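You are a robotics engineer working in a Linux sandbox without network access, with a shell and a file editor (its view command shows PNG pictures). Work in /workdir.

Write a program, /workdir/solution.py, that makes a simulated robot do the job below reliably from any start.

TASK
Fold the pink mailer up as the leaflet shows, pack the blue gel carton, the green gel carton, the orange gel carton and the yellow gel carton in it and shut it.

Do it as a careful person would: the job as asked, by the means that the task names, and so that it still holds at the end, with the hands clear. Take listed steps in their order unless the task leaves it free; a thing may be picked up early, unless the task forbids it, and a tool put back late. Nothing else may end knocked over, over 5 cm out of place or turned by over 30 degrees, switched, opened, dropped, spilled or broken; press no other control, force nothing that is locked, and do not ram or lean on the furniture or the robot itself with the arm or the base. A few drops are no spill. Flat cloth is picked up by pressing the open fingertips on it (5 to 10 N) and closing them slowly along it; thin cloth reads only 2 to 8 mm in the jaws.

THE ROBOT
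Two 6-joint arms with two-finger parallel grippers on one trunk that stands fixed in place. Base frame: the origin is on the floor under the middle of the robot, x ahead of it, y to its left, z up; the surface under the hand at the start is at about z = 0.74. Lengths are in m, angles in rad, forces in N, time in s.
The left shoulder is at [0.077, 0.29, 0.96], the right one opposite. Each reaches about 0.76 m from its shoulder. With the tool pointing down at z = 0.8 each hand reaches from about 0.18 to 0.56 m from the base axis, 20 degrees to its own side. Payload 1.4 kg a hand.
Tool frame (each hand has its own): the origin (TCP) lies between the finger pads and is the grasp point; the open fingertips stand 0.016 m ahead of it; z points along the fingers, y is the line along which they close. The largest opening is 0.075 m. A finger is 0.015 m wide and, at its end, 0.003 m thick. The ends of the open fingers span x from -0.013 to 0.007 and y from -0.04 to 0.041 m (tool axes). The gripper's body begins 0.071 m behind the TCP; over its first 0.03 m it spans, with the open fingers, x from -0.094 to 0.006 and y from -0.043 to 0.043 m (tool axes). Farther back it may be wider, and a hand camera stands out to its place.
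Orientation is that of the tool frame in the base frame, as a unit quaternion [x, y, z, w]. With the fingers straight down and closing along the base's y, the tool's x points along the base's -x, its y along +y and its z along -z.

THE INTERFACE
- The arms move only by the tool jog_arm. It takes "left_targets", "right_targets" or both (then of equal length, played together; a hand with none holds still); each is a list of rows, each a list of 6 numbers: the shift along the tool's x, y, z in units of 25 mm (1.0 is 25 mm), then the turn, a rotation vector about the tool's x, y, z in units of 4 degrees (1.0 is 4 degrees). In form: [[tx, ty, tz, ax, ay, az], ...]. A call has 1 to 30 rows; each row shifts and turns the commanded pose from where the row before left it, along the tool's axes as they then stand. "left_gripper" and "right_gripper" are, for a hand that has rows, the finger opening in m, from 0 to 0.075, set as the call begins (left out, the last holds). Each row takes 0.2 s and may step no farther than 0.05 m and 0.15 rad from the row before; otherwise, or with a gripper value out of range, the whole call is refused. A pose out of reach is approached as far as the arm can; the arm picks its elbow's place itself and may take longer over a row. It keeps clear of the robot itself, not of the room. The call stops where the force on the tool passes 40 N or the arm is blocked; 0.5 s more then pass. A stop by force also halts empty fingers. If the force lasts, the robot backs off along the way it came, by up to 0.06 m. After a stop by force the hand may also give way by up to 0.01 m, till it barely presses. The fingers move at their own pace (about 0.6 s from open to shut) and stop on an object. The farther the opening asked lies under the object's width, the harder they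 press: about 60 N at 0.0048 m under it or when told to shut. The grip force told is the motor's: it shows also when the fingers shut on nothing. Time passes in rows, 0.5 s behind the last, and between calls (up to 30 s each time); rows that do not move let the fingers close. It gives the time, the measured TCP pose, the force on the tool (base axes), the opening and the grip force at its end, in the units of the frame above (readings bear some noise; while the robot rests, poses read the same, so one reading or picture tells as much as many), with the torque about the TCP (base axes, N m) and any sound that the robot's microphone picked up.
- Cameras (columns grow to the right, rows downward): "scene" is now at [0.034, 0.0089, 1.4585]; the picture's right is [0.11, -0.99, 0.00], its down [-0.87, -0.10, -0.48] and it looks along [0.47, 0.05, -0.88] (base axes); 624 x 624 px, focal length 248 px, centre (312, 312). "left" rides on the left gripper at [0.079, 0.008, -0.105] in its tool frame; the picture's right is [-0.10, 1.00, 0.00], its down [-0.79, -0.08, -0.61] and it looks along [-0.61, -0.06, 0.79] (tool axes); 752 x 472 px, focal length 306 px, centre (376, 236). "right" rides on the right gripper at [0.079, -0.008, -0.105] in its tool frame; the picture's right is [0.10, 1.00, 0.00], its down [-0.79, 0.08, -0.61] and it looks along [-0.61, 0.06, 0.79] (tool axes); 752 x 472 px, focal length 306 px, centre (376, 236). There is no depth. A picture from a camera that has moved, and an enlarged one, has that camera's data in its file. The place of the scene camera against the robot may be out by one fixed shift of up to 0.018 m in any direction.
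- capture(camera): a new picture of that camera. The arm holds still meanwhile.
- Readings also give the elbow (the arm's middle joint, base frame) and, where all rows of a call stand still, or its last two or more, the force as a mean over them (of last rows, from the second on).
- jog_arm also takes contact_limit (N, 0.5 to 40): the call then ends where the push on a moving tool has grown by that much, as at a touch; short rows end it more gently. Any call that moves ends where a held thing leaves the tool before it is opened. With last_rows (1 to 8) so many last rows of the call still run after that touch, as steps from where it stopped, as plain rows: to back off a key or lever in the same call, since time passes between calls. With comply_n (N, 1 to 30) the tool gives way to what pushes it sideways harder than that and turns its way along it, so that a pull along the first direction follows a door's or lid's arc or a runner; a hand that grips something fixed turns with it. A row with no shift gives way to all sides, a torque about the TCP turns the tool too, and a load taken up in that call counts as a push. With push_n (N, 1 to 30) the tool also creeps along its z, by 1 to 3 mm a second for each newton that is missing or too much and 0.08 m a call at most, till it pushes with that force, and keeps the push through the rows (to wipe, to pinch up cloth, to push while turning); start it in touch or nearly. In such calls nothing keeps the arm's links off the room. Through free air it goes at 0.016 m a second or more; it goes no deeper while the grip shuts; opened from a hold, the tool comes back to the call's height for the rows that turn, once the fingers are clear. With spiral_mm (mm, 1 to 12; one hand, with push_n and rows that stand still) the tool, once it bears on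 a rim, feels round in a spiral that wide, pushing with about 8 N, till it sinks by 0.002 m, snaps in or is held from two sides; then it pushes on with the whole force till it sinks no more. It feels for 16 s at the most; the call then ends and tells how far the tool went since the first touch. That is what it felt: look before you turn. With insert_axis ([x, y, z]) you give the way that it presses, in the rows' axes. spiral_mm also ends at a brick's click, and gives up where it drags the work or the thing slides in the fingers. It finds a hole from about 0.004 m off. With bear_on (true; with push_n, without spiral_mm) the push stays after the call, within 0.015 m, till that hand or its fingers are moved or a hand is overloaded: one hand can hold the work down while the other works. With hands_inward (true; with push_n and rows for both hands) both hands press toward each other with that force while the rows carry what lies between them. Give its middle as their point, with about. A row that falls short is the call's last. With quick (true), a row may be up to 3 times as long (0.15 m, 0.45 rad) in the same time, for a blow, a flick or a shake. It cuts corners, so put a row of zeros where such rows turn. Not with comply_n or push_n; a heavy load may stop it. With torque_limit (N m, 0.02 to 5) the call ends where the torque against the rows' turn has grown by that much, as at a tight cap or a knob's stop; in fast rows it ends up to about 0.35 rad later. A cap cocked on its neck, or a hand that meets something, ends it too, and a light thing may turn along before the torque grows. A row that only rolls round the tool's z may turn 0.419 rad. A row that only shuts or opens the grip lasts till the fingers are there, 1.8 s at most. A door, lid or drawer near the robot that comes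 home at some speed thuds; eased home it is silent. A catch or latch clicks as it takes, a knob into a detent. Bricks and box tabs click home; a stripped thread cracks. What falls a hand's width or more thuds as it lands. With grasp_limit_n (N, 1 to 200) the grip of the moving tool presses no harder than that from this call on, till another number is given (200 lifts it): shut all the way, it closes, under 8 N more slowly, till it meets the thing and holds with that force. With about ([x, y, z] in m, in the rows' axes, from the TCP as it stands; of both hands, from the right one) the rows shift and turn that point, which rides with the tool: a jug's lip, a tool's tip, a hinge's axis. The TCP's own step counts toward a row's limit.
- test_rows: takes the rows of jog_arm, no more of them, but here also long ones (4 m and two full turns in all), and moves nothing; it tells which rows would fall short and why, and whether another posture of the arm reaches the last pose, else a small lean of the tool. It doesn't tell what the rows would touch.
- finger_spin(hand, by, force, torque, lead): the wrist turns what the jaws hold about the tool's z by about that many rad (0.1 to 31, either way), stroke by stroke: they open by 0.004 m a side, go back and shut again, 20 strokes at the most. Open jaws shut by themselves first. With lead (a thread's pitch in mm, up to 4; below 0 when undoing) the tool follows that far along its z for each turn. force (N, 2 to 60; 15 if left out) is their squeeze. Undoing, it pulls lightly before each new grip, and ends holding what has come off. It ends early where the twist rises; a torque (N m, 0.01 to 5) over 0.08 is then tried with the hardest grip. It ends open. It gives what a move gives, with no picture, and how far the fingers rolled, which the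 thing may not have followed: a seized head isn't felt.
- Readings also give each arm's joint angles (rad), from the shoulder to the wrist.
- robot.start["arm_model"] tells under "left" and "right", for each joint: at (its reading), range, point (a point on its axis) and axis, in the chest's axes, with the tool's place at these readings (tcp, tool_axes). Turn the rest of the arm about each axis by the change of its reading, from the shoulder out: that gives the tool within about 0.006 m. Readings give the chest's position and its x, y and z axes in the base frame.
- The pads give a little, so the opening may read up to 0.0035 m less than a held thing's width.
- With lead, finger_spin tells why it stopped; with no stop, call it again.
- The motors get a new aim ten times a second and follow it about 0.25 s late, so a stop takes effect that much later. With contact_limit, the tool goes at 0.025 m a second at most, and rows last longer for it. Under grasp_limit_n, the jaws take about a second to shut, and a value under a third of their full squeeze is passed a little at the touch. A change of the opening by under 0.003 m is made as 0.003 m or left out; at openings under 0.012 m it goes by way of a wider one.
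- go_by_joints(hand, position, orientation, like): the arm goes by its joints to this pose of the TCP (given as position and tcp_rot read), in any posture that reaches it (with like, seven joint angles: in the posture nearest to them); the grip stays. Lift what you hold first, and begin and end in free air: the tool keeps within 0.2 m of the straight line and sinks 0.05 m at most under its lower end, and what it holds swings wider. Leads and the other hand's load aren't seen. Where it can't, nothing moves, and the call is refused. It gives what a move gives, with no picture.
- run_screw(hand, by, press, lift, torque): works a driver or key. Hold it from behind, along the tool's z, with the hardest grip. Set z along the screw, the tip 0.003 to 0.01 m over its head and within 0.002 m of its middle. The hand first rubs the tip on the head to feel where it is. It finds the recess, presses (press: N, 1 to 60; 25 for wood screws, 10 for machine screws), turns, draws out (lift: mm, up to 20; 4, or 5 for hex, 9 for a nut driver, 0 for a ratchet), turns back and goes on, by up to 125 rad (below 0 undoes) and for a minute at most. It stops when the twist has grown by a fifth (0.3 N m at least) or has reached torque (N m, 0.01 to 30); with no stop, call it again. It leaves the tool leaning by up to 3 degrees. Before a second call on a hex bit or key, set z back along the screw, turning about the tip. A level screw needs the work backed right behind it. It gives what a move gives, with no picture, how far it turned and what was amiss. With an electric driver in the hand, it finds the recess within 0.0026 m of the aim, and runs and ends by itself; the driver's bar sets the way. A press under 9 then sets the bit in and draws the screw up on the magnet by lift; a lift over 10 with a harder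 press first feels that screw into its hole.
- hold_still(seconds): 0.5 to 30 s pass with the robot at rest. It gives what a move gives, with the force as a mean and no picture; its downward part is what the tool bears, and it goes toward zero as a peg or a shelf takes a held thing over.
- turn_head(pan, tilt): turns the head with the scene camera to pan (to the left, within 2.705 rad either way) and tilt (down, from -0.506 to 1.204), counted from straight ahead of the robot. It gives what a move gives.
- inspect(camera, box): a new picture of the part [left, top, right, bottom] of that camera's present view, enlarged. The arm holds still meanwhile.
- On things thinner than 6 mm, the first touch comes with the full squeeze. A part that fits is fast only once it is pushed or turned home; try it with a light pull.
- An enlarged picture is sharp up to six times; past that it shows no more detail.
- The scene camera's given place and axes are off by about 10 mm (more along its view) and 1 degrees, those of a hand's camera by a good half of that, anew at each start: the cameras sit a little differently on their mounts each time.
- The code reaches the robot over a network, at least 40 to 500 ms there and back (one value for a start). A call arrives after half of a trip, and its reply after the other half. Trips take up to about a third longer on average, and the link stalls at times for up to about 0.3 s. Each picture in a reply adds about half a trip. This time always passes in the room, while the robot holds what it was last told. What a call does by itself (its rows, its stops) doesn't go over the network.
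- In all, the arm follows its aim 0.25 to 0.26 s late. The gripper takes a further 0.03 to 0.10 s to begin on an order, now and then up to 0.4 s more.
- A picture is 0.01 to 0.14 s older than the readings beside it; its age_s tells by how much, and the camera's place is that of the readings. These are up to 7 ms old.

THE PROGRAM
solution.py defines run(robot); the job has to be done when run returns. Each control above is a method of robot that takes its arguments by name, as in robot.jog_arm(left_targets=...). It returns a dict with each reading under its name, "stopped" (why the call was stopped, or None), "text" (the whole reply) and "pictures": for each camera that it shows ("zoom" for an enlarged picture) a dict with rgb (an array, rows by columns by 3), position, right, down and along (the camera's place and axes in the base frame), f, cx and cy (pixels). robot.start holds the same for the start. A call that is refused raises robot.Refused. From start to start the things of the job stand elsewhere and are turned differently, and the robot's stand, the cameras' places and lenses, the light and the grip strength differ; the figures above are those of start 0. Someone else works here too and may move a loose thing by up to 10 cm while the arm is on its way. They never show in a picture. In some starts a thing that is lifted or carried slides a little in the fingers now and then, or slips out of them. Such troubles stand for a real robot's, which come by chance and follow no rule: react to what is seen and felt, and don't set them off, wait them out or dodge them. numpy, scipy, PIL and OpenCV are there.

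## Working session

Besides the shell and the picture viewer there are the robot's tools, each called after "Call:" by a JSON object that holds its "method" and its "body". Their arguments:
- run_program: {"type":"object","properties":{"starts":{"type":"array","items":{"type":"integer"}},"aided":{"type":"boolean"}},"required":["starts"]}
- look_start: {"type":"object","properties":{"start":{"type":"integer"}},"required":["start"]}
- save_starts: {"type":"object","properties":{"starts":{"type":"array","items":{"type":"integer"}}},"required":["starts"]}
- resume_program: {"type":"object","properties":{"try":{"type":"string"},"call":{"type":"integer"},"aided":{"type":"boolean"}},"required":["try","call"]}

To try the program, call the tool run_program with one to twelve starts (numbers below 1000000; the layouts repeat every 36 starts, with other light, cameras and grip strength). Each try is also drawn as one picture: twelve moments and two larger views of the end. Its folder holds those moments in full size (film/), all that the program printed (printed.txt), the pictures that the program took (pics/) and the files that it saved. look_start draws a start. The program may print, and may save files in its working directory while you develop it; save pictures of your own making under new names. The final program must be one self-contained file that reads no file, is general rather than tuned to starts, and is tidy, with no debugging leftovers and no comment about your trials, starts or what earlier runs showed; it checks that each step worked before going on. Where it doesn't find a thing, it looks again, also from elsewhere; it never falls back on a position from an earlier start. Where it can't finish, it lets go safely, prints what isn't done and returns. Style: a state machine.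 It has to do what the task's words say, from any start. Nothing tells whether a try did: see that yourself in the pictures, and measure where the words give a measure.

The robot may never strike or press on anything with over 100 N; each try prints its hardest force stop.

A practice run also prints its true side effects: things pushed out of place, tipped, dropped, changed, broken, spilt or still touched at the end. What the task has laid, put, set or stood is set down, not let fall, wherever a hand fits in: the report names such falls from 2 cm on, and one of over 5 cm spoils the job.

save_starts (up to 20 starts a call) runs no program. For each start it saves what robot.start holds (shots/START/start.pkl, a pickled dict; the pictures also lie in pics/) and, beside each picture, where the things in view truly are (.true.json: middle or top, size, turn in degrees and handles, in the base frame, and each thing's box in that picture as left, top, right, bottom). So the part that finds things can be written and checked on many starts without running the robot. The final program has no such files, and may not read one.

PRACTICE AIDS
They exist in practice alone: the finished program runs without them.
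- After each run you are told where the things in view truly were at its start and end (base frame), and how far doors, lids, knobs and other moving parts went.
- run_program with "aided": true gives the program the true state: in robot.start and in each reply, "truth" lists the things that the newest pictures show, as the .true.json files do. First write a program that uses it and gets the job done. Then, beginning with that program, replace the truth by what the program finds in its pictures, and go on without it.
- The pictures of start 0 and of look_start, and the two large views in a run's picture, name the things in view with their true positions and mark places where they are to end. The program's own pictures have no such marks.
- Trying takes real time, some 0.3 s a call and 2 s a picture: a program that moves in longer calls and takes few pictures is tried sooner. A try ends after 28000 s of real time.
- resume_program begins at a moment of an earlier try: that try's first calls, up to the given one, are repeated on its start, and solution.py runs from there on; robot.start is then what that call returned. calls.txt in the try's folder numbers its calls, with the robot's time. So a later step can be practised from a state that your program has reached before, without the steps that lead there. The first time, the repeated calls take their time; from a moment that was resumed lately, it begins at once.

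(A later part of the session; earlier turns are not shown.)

```bash
cd /workdir && ls . src dev exp && wc -l src/*.py
```

```text
.:
build.py
dev
exp
geo.py
pics
runs
shots
solution.py
src
start0
tab.py
topdown.py

dev:
__pycache__
c1.py
c2.py
cal7.pkl
card0.py
core.py
f2.py
f3.py
f4.py
f5.py
f6.py
f7.py
feas.py
fit0.py
fm.py
fmap.py
hands_press.py.txt
io0.py
lay.py
lg.py
lib0.py
mock.py
mont.py
moves_curl.py.txt
moves_press.py.txt
ov.py
p.sh
rollsim.py
t1.py
t2.py
t3.py
t4.py
t5.py
t6.py
v1.py
v2.py
v3.py

exp:
a.py
b.py
c.py
cal1.py
common.py
pry.py
pry1.py
pry2.py

src:
00_head.py
10_kin.py
20_card.py
30_world.py
35_tracks.py
37_moves.py
38_steps.py
40_motion.py
50_sight.py
52_find_card.py
56_eyes.py
60_hands.py
   59 src/00_head.py
   68 src/10_kin.py
   97 src/20_card.py
  200 src/30_world.py
  140 src/35_tracks.py
  479 src/37_moves.py
   48 src/38_steps.py
  193 src/40_motion.py
   88 src/50_sight.py
  148 src/52_find_card.py
  108 src/56_eyes.py
  250 src/60_hands.py
 1878 total
```

```bash
cd /workdir && cat src/00_head.py src/10_kin.py src/20_card.py src/30_world.py
```

```text
"""Fold the pink mailer, pack the four gel cartons and shut it.

Lengths are in mm and angles in rad, unless a name or comment says otherwise.
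"""
import copy
import re

import cv2
import numpy as np
from scipy.ndimage import gaussian_filter1d, map_coordinates, minimum_filter1d
from scipy.optimize import least_squares
from scipy.spatial.transform import Rotation

DEG = np.pi / 180
TABLE = 740.0
UP = np.array([0.0, 0.0, 1.0])


class Trouble(Exception):
    """A step could not be planned or did not work."""


def turn(vector):
    """Rotation matrices of rotation vectors."""
    vector = np.asarray(vector, float)
    return Rotation.from_rotvec(vector.reshape(-1, 3)).as_matrix().reshape(vector.shape + (3,))


def turn_vector(matrix):
    """Rotation vectors of rotation matrices."""
    return Rotation.from_matrix(matrix.reshape(-1, 3, 3)).as_rotvec().reshape(matrix.shape[:-1])


def about(axis, angle):
    """Rotation matrices about the x (0), y (1) or z (2) axis."""
    angle = np.asarray(angle, float)
    i, j = (axis + 1) % 3, (axis + 2) % 3
    matrix = np.zeros(angle.shape + (3, 3))
    matrix[..., axis, axis] = 1
    matrix[..., i, i] = matrix[..., j, j] = np.cos(angle)
    matrix[..., j, i] = np.sin(angle)
    matrix[..., i, j] = -np.sin(angle)
    return matrix


def unit(vector):
    vector = np.asarray(vector, float)
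    return vector / (np.linalg.norm(vector, axis=-1, keepdims=True) + 1e-12)


def tool_axes(z, x):
    """Tool orientation with the fingers along z and the x axis as near to x as can be."""
    z, x = unit(z), np.asarray(x, float)
    x = unit(x - z * (x * z).sum(-1, keepdims=True))
    return np.stack([x, np.cross(z, x), np.broadcast_to(z, x.shape)], -1)


def apply(matrix, vector):
    return np.einsum('...ij,...j->...i', matrix, vector)
# ---------------------------------------------------------------- arm kinematics

UPPER_ARM, FOREARM, WRIST_LINK, SHOULDER_OUT, ELBOW_ZERO = 264.0, 252.2, 73.7, 20.0, 0.2402
WRIST_TO_TCP = np.array([44.0, 0.0, 166.6])
JOINT_LOW = np.array([-2.5, -1.536, 0.42, -1.536, -1.536, -2.059])
JOINT_HIGH = np.array([2.5, 2.059, 3.054, 1.536, 1.536, 2.059])
STIFFNESS = np.array([80.0, 80.0, 80.0, 10.0, 10.0, 10.0]) * 1000
TIP = np.array([0.0, 0.0, 16.0])


def arm_base(side):
    return np.array([60.0, 300.0 * side, 960.0])


def arm_chain(q, side):
    """Shoulder, elbow, the two wrist joints, the TCP and the tool axes at joint angles q."""
    swing, shoulder, elbow, bend, yaw, roll = np.moveaxis(np.asarray(q, float), -1, 0)
    pitch = shoulder + elbow + bend
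    out = np.stack([np.cos(swing), np.sin(swing), 0 * swing], -1)
    points = [arm_base(side) + SHOULDER_OUT * out]
    for length, angle in ((UPPER_ARM, shoulder), (FOREARM, shoulder + elbow - ELBOW_ZERO), (WRIST_LINK, pitch)):
        points.append(points[-1] + length * (np.sin(angle)[..., None] * out + np.cos(angle)[..., None] * UP))
    axes = about(2, swing) @ about(1, pitch) @ about(0, -yaw) @ about(2, roll)
    return points, points[-1] + axes @ WRIST_TO_TCP, axes


def tool_pose(q, side):
    return arm_chain(q, side)[1:]


def joints_for(tcp, axes, side):
    """Joint angles that give a tool pose; nan where it is out of reach."""
    wrist = tcp - axes @ WRIST_TO_TCP - arm_base(side)
    swing = np.arctan2(wrist[..., 1], wrist[..., 0])
    local = about(2, -swing) @ axes
    pitch = np.arctan2(local[..., 0, 2], local[..., 2, 2]) % (2 * np.pi)
    yaw = np.arcsin(np.clip(local[..., 1, 2], -1, 1))
    roll = np.arctan2(local[..., 1, 0], local[..., 1, 1])
    out = np.hypot(wrist[..., 0], wrist[..., 1]) - SHOULDER_OUT - WRIST_LINK * np.sin(pitch)
    up = wrist[..., 2] - WRIST_LINK * np.cos(pitch)
    cosine = (out ** 2 + up ** 2 - UPPER_ARM ** 2 - FOREARM ** 2) / (2 * UPPER_ARM * FOREARM)
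    fold = np.where(abs(cosine) <= 1, np.arccos(np.clip(cosine, -1, 1)), np.nan)
    shoulder = np.arctan2(out, up) - np.arctan2(FOREARM * np.sin(fold), UPPER_ARM + FOREARM * np.cos(fold))
    elbow = fold + ELBOW_ZERO
    return np.stack([swing, shoulder, elbow, pitch - shoulder - elbow, yaw, roll], -1)


def spot_rates(q, side, spot):
    """How a spot of the tool moves with each joint (one row for each joint)."""
    tcp, axes = tool_pose(q[..., None, :] + 1e-5 * np.eye(7, 6), side)
    places = tcp + apply(axes, spot)
    return (places[..., :6, :] - places[..., 6:, :]) / 1e-5


def joint_room(q):
    """How far the nearest joint is from its end; negative where q is not feasible."""
    return np.nan_to_num(np.minimum(q - JOINT_LOW, JOINT_HIGH - q).min(-1), nan=-1.0)


def gravity_load(q):
    """Rough torque (N m) that the arm's weight puts on each joint."""
    def energy(angles):
        (_, elbow, bend, wrist), _, axes = arm_chain(angles, 1)
        hand = wrist + axes @ np.array([8.0, 0.0, 75.0])
        return 9.81e-3 * (1.15 * elbow + 0.5 * bend + 0.8 * wrist + 0.7 * hand)[..., 2]
    q = np.asarray(q, float)[..., None, :]
    step = 1e-4 * np.eye(6)
    return (energy(q + step) - energy(q - step)) / 2e-4
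# ---------------------------------------------------------------- the mailer
# Its own frame: u to the right, v from the front wall toward the lid, w up from the middle of the board.

BOARD = 2.8
HALF_DEPTH, HALF_WIDTH, WALL = 66.5, 108.3, 63.0
EAR_AT, WING_AT, LID_AT, TUCK_AT, LID_DEPTH = 105.0, 96.6, 129.5, 258.5, 129.0
EAR_SHAPE = [(105, 69.8), (163.5, 69.8), (167.2, 73.3), (167.2, 111.8), (142.2, 125.1), (105, 127.8)]
WING_SHAPE = [(96.6, 131.8), (106.1, 133.8), (115.5, 138.9), (124.8, 147.3), (134.1, 158.4), (143.3, 174.2),
              (150.6, 187.2), (150.6, 233.5), (96.6, 251.9)]
TUCK_SHAPE = [(92.4, 258.5), (92.4, 293), (90, 303.5), (83, 311.5), (71, 315)]
SIDES = {1: 'right', -1: 'left'}


class Panel:
    """A rigid part of the blank: its outline when flat and the crease that joins it to its parent."""

    def __init__(self, parent, hinge, outward, outline):
        self.parent = parent
        self.hinge = np.array([*hinge, 0.0])
        self.outward = np.array([*outward, 0.0])
        self.axis = np.cross(self.outward, UP)
        outline = np.array(outline, float)
        edges = np.roll(outline, -1, 0) - outline
        if (outline[:, 0] * edges[:, 1] - outline[:, 1] * edges[:, 0]).sum() < 0:
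            outline = outline[::-1]
            edges = np.roll(outline, -1, 0) - outline
        self.outline = np.c_[outline, np.zeros(len(outline))]
        self.normals = unit(np.c_[edges[:, 1], -edges[:, 0], np.zeros(len(outline))])
        self.offsets = (self.normals * self.outline).sum(1)
        self.middle = self.outline.mean(0)
        self.radius = np.linalg.norm(self.outline - self.middle, axis=1).max()


def make_panels():
    def rectangle(u0, u1, v0, v1):
        return [(u0, v0), (u1, v0), (u1, v1), (u0, v1)]

    panels = {
        'base': Panel(None, (0, 0), (0, 1), rectangle(-HALF_WIDTH, HALF_WIDTH, -HALF_DEPTH, HALF_DEPTH)),
        'front': Panel('base', (0, -HALF_DEPTH), (0, -1), rectangle(-EAR_AT, EAR_AT, -LID_AT, -HALF_DEPTH)),
        'back': Panel('base', (0, HALF_DEPTH), (0, 1), rectangle(-EAR_AT, EAR_AT, HALF_DEPTH, LID_AT)),
        'lid': Panel('back', (0, LID_AT), (0, 1), rectangle(-WING_AT, WING_AT, LID_AT, TUCK_AT)),
        'tuck': Panel('lid', (0, TUCK_AT), (0, 1), TUCK_SHAPE + [(-u, v) for u, v in TUCK_SHAPE[::-1]])}
    for side, name in SIDES.items():
        for part, parent, at, shape in (
                ('front ear', 'front', EAR_AT, [(u, -v) for u, v in EAR_SHAPE]),
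                ('back ear', 'back', EAR_AT, EAR_SHAPE),
                ('outer', 'base', HALF_WIDTH, rectangle(HALF_WIDTH, 171.3, -68, 68)),
                ('top', name + ' outer', 171.3, rectangle(171.3, 178.1, -64.4, 64.4)),
                ('inner', name + ' top', 178.1, [(178.1, -64.3), (238.9, -60.8), (238.9, 60.8), (178.1, 64.3)]),
                ('wing', 'lid', WING_AT, WING_SHAPE)):
            panels[f'{name} {part}'] = Panel(parent, (side * at, 0), (side, 0), [(side * u, v) for u, v in shape])
    return panels


PANELS = make_panels()


class Mailer:
    """Where the mailer lies and how far each crease is folded."""

    def __init__(self, place, axes, angles=None):
        self.place, self.axes = np.array(place, float), axes
        self.angles = {**dict.fromkeys(PANELS, 0.0), **(angles or {})}
        self.frames = {'base': (self.place, axes)}
        for name, panel in PANELS.items():
            if panel.parent:
                origin, parent_axes = self.frames[panel.parent]
                own_axes = parent_axes @ about(int(panel.axis[0] == 0), panel.axis.sum() * self.angles[name])
                self.frames[name] = origin + (parent_axes - own_axes) @ panel.hinge, own_axes

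    @classmethod
    def lying(cls, x, y, heading, angles=None):
        return cls((x, y, TABLE + BOARD / 2), about(2, heading), angles)

    @property
    def heading(self):
        return np.arctan2(self.axes[1, 0], self.axes[0, 0])

    def folded(self, angles):
        return Mailer(self.place, self.axes, {**self.angles, **angles})

    def point(self, name, flat):
        """Where points of a panel, given as on the flat blank, are now."""
        origin, axes = self.frames[name]
        return origin + np.asarray(flat, float) @ axes.T

    def way(self, name, flat):
        return np.asarray(flat, float) @ self.frames[name][1].T

    def distance(self, name, points):
        """Distance of points from a panel's surface."""
        panel, (origin, axes) = PANELS[name], self.frames[name]
        normals = np.vstack([panel.normals, UP]) @ axes.T
        offsets = np.append(panel.offsets, 0) + normals @ origin
        values = normals.astype(points.dtype) @ points.T - offsets[:, None].astype(points.dtype)
        return np.hypot(np.maximum(values[:-1].max(0), 0), values[-1]) - BOARD / 2
# ---------------------------------------------------------------- room for the arms
# An arm is a set of balls; the fingers, which have to work close to the card, get many small ones.

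WANTED_ROOM, LEAST_ROOM = 12.0, 5.0


def finger_balls():
    balls = []
    for z, thickness, count in ((14.5, 3, 3), (11, 3.5, 3), (7, 4.3, 3), (2, 5, 4), (-4, 6.2, 4), (-11, 7.7, 4),
                                (-19, 9.8, 4), (-28, 12.5, 4), (-39, 16, 4), (-52, 21, 4), (-63, 22, 4)):
        back = max(-7 - 1.04 * (16 - z), -92)
        for x in np.linspace(7 - thickness / 2, back + thickness / 2 + 1.5, count):
            balls.append((x, thickness / 2, z, thickness / 2))
    return np.array(balls)


FINE_FINGER = finger_balls()
ROUGH_FINGER = np.array([(0, 2, 10, 8), (-8, 3, -8, 15), (-10, 7, -36, 19), (-42, 7, -36, 17), (-10, 11, -60, 19),
                         (-45, 11, -60, 19), (-76, 11, -60, 17)], float)
PALM = np.array([(x, y, -86, 16) for x in (-78, -55, -32, -10) for y in (-28, 0, 28)]
                + [(-44, 0, -114, 31), (-44, 0, -140, 31), (-44, 0, -168, 37), (86, 0, -118, 23)]
                + [(x, 0, -126, 12) for x in (0, 20, 40, 60)], float)
# The link, how far along it, how far above it, and the radius.
LINKS = np.array([(0, 0.35, 0, 45), (0, 0.6, 0, 45), (0, 0.82, 0, 48), (1, 0.0, 0, 55), (1, 0.0, 55, 50), (1, 0.25, 30, 55),
                  (1, 0.45, 25, 40), (1, 0.62, 15, 38), (1, 0.8, 8, 36), (2, 0.0, 0, 40), (2, 0.5, 0, 38),
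                  (2, 0.1, 35, 38), (2, 0.5, 62, 37), (2, 1.0, 48, 33), (2, 1.0, 72, 37)])


def hand_balls(gap, finger=ROUGH_FINGER):
    """The hand's balls in the tool frame (x, y, z, radius), the fingers' first."""
    finger = finger + (0, gap / 2, 0, 0)
    return np.vstack([finger, finger * (1, -1, 1, 1), PALM])


def placed(balls, tcp, axes):
    middles = tcp[..., None, :] + balls[:, :3] @ np.swapaxes(axes, -1, -2)
    return np.concatenate([middles, np.broadcast_to(balls[:, 3:], middles.shape[:-1] + (1,))], -1).astype('f4')


def link_balls(joints):
    joints, link = np.stack(joints, -2), LINKS[:, 0].astype(int)
    spans = np.diff(joints, axis=-2)
    above = unit(np.cross(spans, np.cross(spans[..., :1, :], spans[..., 1:2, :])))
    middles = joints[..., link, :] + LINKS[:, 1:2] * spans[..., link, :] + LINKS[:, 2:3] * above[..., link, :]
    return np.concatenate([middles, np.broadcast_to(LINKS[:, 3:], middles.shape[:-1] + (1,))], -1).astype('f4')


def arm_balls(q, side, gap):
    joints, tcp, axes = arm_chain(q, side)
    return np.concatenate([placed(hand_balls(gap), tcp, axes), link_balls(joints)], -2)


def card_room(mailer, balls, wanted, names=PANELS):
    """Free distance of each ball from the named panels and the table, exact up to the wanted one."""
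    points, radii = np.ascontiguousarray(balls[..., :3]).reshape(-1, 3), balls[..., 3].ravel()
    result = points[:, 2] - TABLE
    for name in names:
        origin, axes = mailer.frames[name]
        near = np.flatnonzero(abs(points @ axes[:, 2].astype('f4') - np.float32(origin @ axes[:, 2]))
                              < radii + (wanted + BOARD))
        if len(near):
            result[near] = np.minimum(result[near], mailer.distance(name, points[near]))
    return (result - radii).reshape(balls.shape[:-1])


def hand_room(mailer, tcp, axes, gap, wanted, touch=False, held=()):
    """Least free distance of the hand from the card and the table; the fingers may meet the held panels.

    With touch, the distance of a finger's part counts the more, the nearer that part is to the tip.
    """
    balls = hand_balls(gap, FINE_FINGER)
    fingers = 2 * len(FINE_FINGER)
    room = card_room(mailer, placed(balls[fingers:], tcp, axes), wanted).min(-1)
    free = room > 0
    finger_room = card_room(mailer, placed(balls[:fingers], tcp[free], axes[free]), wanted, PANELS.keys() - set(held))
    if touch:
        share = np.clip((np.linalg.norm(balls[:fingers, ::2] - TIP[::2], axis=1) - 8) / 75, 0, 1)
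        least, enough = -1.3 + share * (LEAST_ROOM + 1.3), -0.8 + share * (WANTED_ROOM + 0.8)
        finger_room = LEAST_ROOM + (finger_room - least) * (WANTED_ROOM - LEAST_ROOM) / (enough - least)
    room[free] = np.minimum(room[free], finger_room.min(-1))
    return np.minimum(room, wanted)


def ball_room(balls, others, wanted):
    """Free distance of each ball from a set of other balls, exact up to the wanted one."""
    flat = balls.reshape(-1, 4)
    low, high = (others[:, :3] - others[:, 3:]).min(0), (others[:, :3] + others[:, 3:]).max(0)
    near = np.flatnonzero(np.maximum(low - flat[:, :3], flat[:, :3] - high).max(1) < flat[:, 3] + wanted)
    result = np.full(len(flat), 1e3, 'f4')
    centre = others[0, :3]
    far = others[:, :3] - centre
    for part in np.array_split(near, 1 + len(near) * len(others) // 1000000):
        own = flat[part, :3] - centre
        squares = (own ** 2).sum(1)[:, None] + (far ** 2).sum(1) - 2 * own @ far.T
        result[part] = (np.sqrt(np.maximum(squares, 0)) - others[:, 3]).min(1, initial=1e3) - flat[part, 3]
    return result.reshape(balls.shape[:-1])


class Block:
    """An upright box that the arms keep away from."""

    def __init__(self, middle, size, heading=0.0):
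        self.middle, self.half = np.array(middle, 'f4'), np.array(size, 'f4') / 2
        self.heading, self.axes = heading, about(2, heading).astype('f4')

    def room(self, balls):
        beyond = abs((balls[..., :3] - self.middle) @ self.axes) - self.half
        outside = np.maximum(beyond, 0)
        return np.sqrt(np.einsum('...i,...i', outside, outside)) - balls[..., 3]


TRUNK = [Block((30, 0, 820), (270, 860, 160)), Block((0, 0, 1200), (90, 90, 700)),
         Block((60, 300, 940), (110, 110, 140)), Block((60, -300, 940), (110, 110, 140))]
ARM_GAP = 14.0


class Scene:
    """All that one arm has to keep clear of."""

    def __init__(self, mailer, blocks=(), other=None, load=None):
        self.mailer, self.blocks, self.other, self.load = mailer, list(blocks), other, load

    def outer_room(self, q, side, gap, wanted):
        """Least free distance from all but the card and the table."""
        balls = arm_balls(q, side, gap)
        room = np.min([block.room(balls[:, :-len(LINKS)]).min(1) for block in TRUNK], axis=0)
        for block in self.blocks:
            room = np.minimum(room, block.room(balls).min(1))
        if self.other is not None:
            room = np.minimum(room, ball_room(balls, self.other, wanted + ARM_GAP).min(1) - ARM_GAP)
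        return room

    def room(self, q, side, gap, wanted):
        """Least free distance of the arm and its load in each posture of q, up to the wanted one."""
        joints, tcp, axes = arm_chain(q, side)
        rest = link_balls(joints)
        room = np.minimum(self.outer_room(q, side, gap, wanted), hand_room(self.mailer, tcp, axes, gap, wanted))
        if self.load is not None:
            load = placed(self.load, tcp, axes)
            rest = np.concatenate([rest, load], 1)
            room = np.min([room] + [block.room(load).min(1) for block in TRUNK + self.blocks], axis=0)
        return np.minimum(room, card_room(self.mailer, rest, wanted).min(1))


JOINT_REACH = np.array([450.0, 500.0, 400.0, 260.0, 190.0, 90.0])


def joint_line(a, b, step=8.0):
    """Postures from a (left out) to b, so close that no part of the arm moves much over step between two."""
    count = int(np.linalg.norm((b - a) * JOINT_REACH) / step) + 1
    return a + (b - a) * np.arange(1, count + 1)[:, None] / count


def find_path(scene, side, gap, start, goal, room=20.0):
    """Corner postures of a free path between two postures (two trees grown toward each other, then shortened)."""
    ends = np.array([start, goal])
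    end_room = scene.room(ends, side, gap, room)

    def free_part(a, b):
        line = joint_line(a, b)
        away = np.linalg.norm((line[:, None] - ends) * JOINT_REACH, axis=-1)
        needed = np.minimum(end_room - 1.5 + 0.1 * away, room - 0.01).min(1)
        blocked = np.flatnonzero(scene.room(line, side, gap, room) < needed)
        return (line, True) if not len(blocked) else (line[:blocked[0]], False)

    def trace(tree, index):
        return [] if index < 0 else trace(tree, tree[1][index]) + [tree[0][index]]

    def grow(tree, target, limit):
        spans = np.linalg.norm((np.array(tree[0]) - target) * JOINT_REACH, axis=1)
        near = int(spans.argmin())
        share = min(1.0, limit / max(spans[near], 1e-6))
        line, whole = free_part(tree[0][near], tree[0][near] + share * (target - tree[0][near]))
        if len(line):
            tree[0].append(line[-1] if whole else line[len(line) // 2])
            tree[1].append(near)
        return len(line) > 0, whole and share == 1.0

    if free_part(start, goal)[1]:
        return [start, goal]
    random = np.random.default_rng(0)
    trees = ([start], [-1]), ([goal], [-1])
    for attempt in range(3000):
        tree, other = trees[attempt % 2], trees[1 - attempt % 2]
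        centre = start + random.random() * (goal - start) if random.random() < 0.6 else tree[0][0]
        spread = random.choice([40, 100, 250]) / np.maximum(JOINT_REACH, 200)
        target = np.clip(centre + spread * random.normal(size=6), JOINT_LOW + 0.03, JOINT_HIGH - 0.03)
        if grow(tree, target, 150)[0] and grow(other, tree[0][-1], 1e9)[1]:
            break
    else:
        raise Trouble('no free path for the arm')
    path = trace(trees[0], len(trees[0][0]) - 1) + trace(trees[1], len(trees[1][0]) - 1)[-2::-1]
    for _ in range(40):
        if len(path) < 3:
            break
        i, j = sorted(random.choice(len(path) - 1, 2, replace=False))
        a, b = (path[k] + random.random() * (path[k + 1] - path[k]) for k in (i, j))
        if free_part(a, b)[1]:
            path = path[:i + 1] + [a, b] + path[j + 1:]
    return path
```

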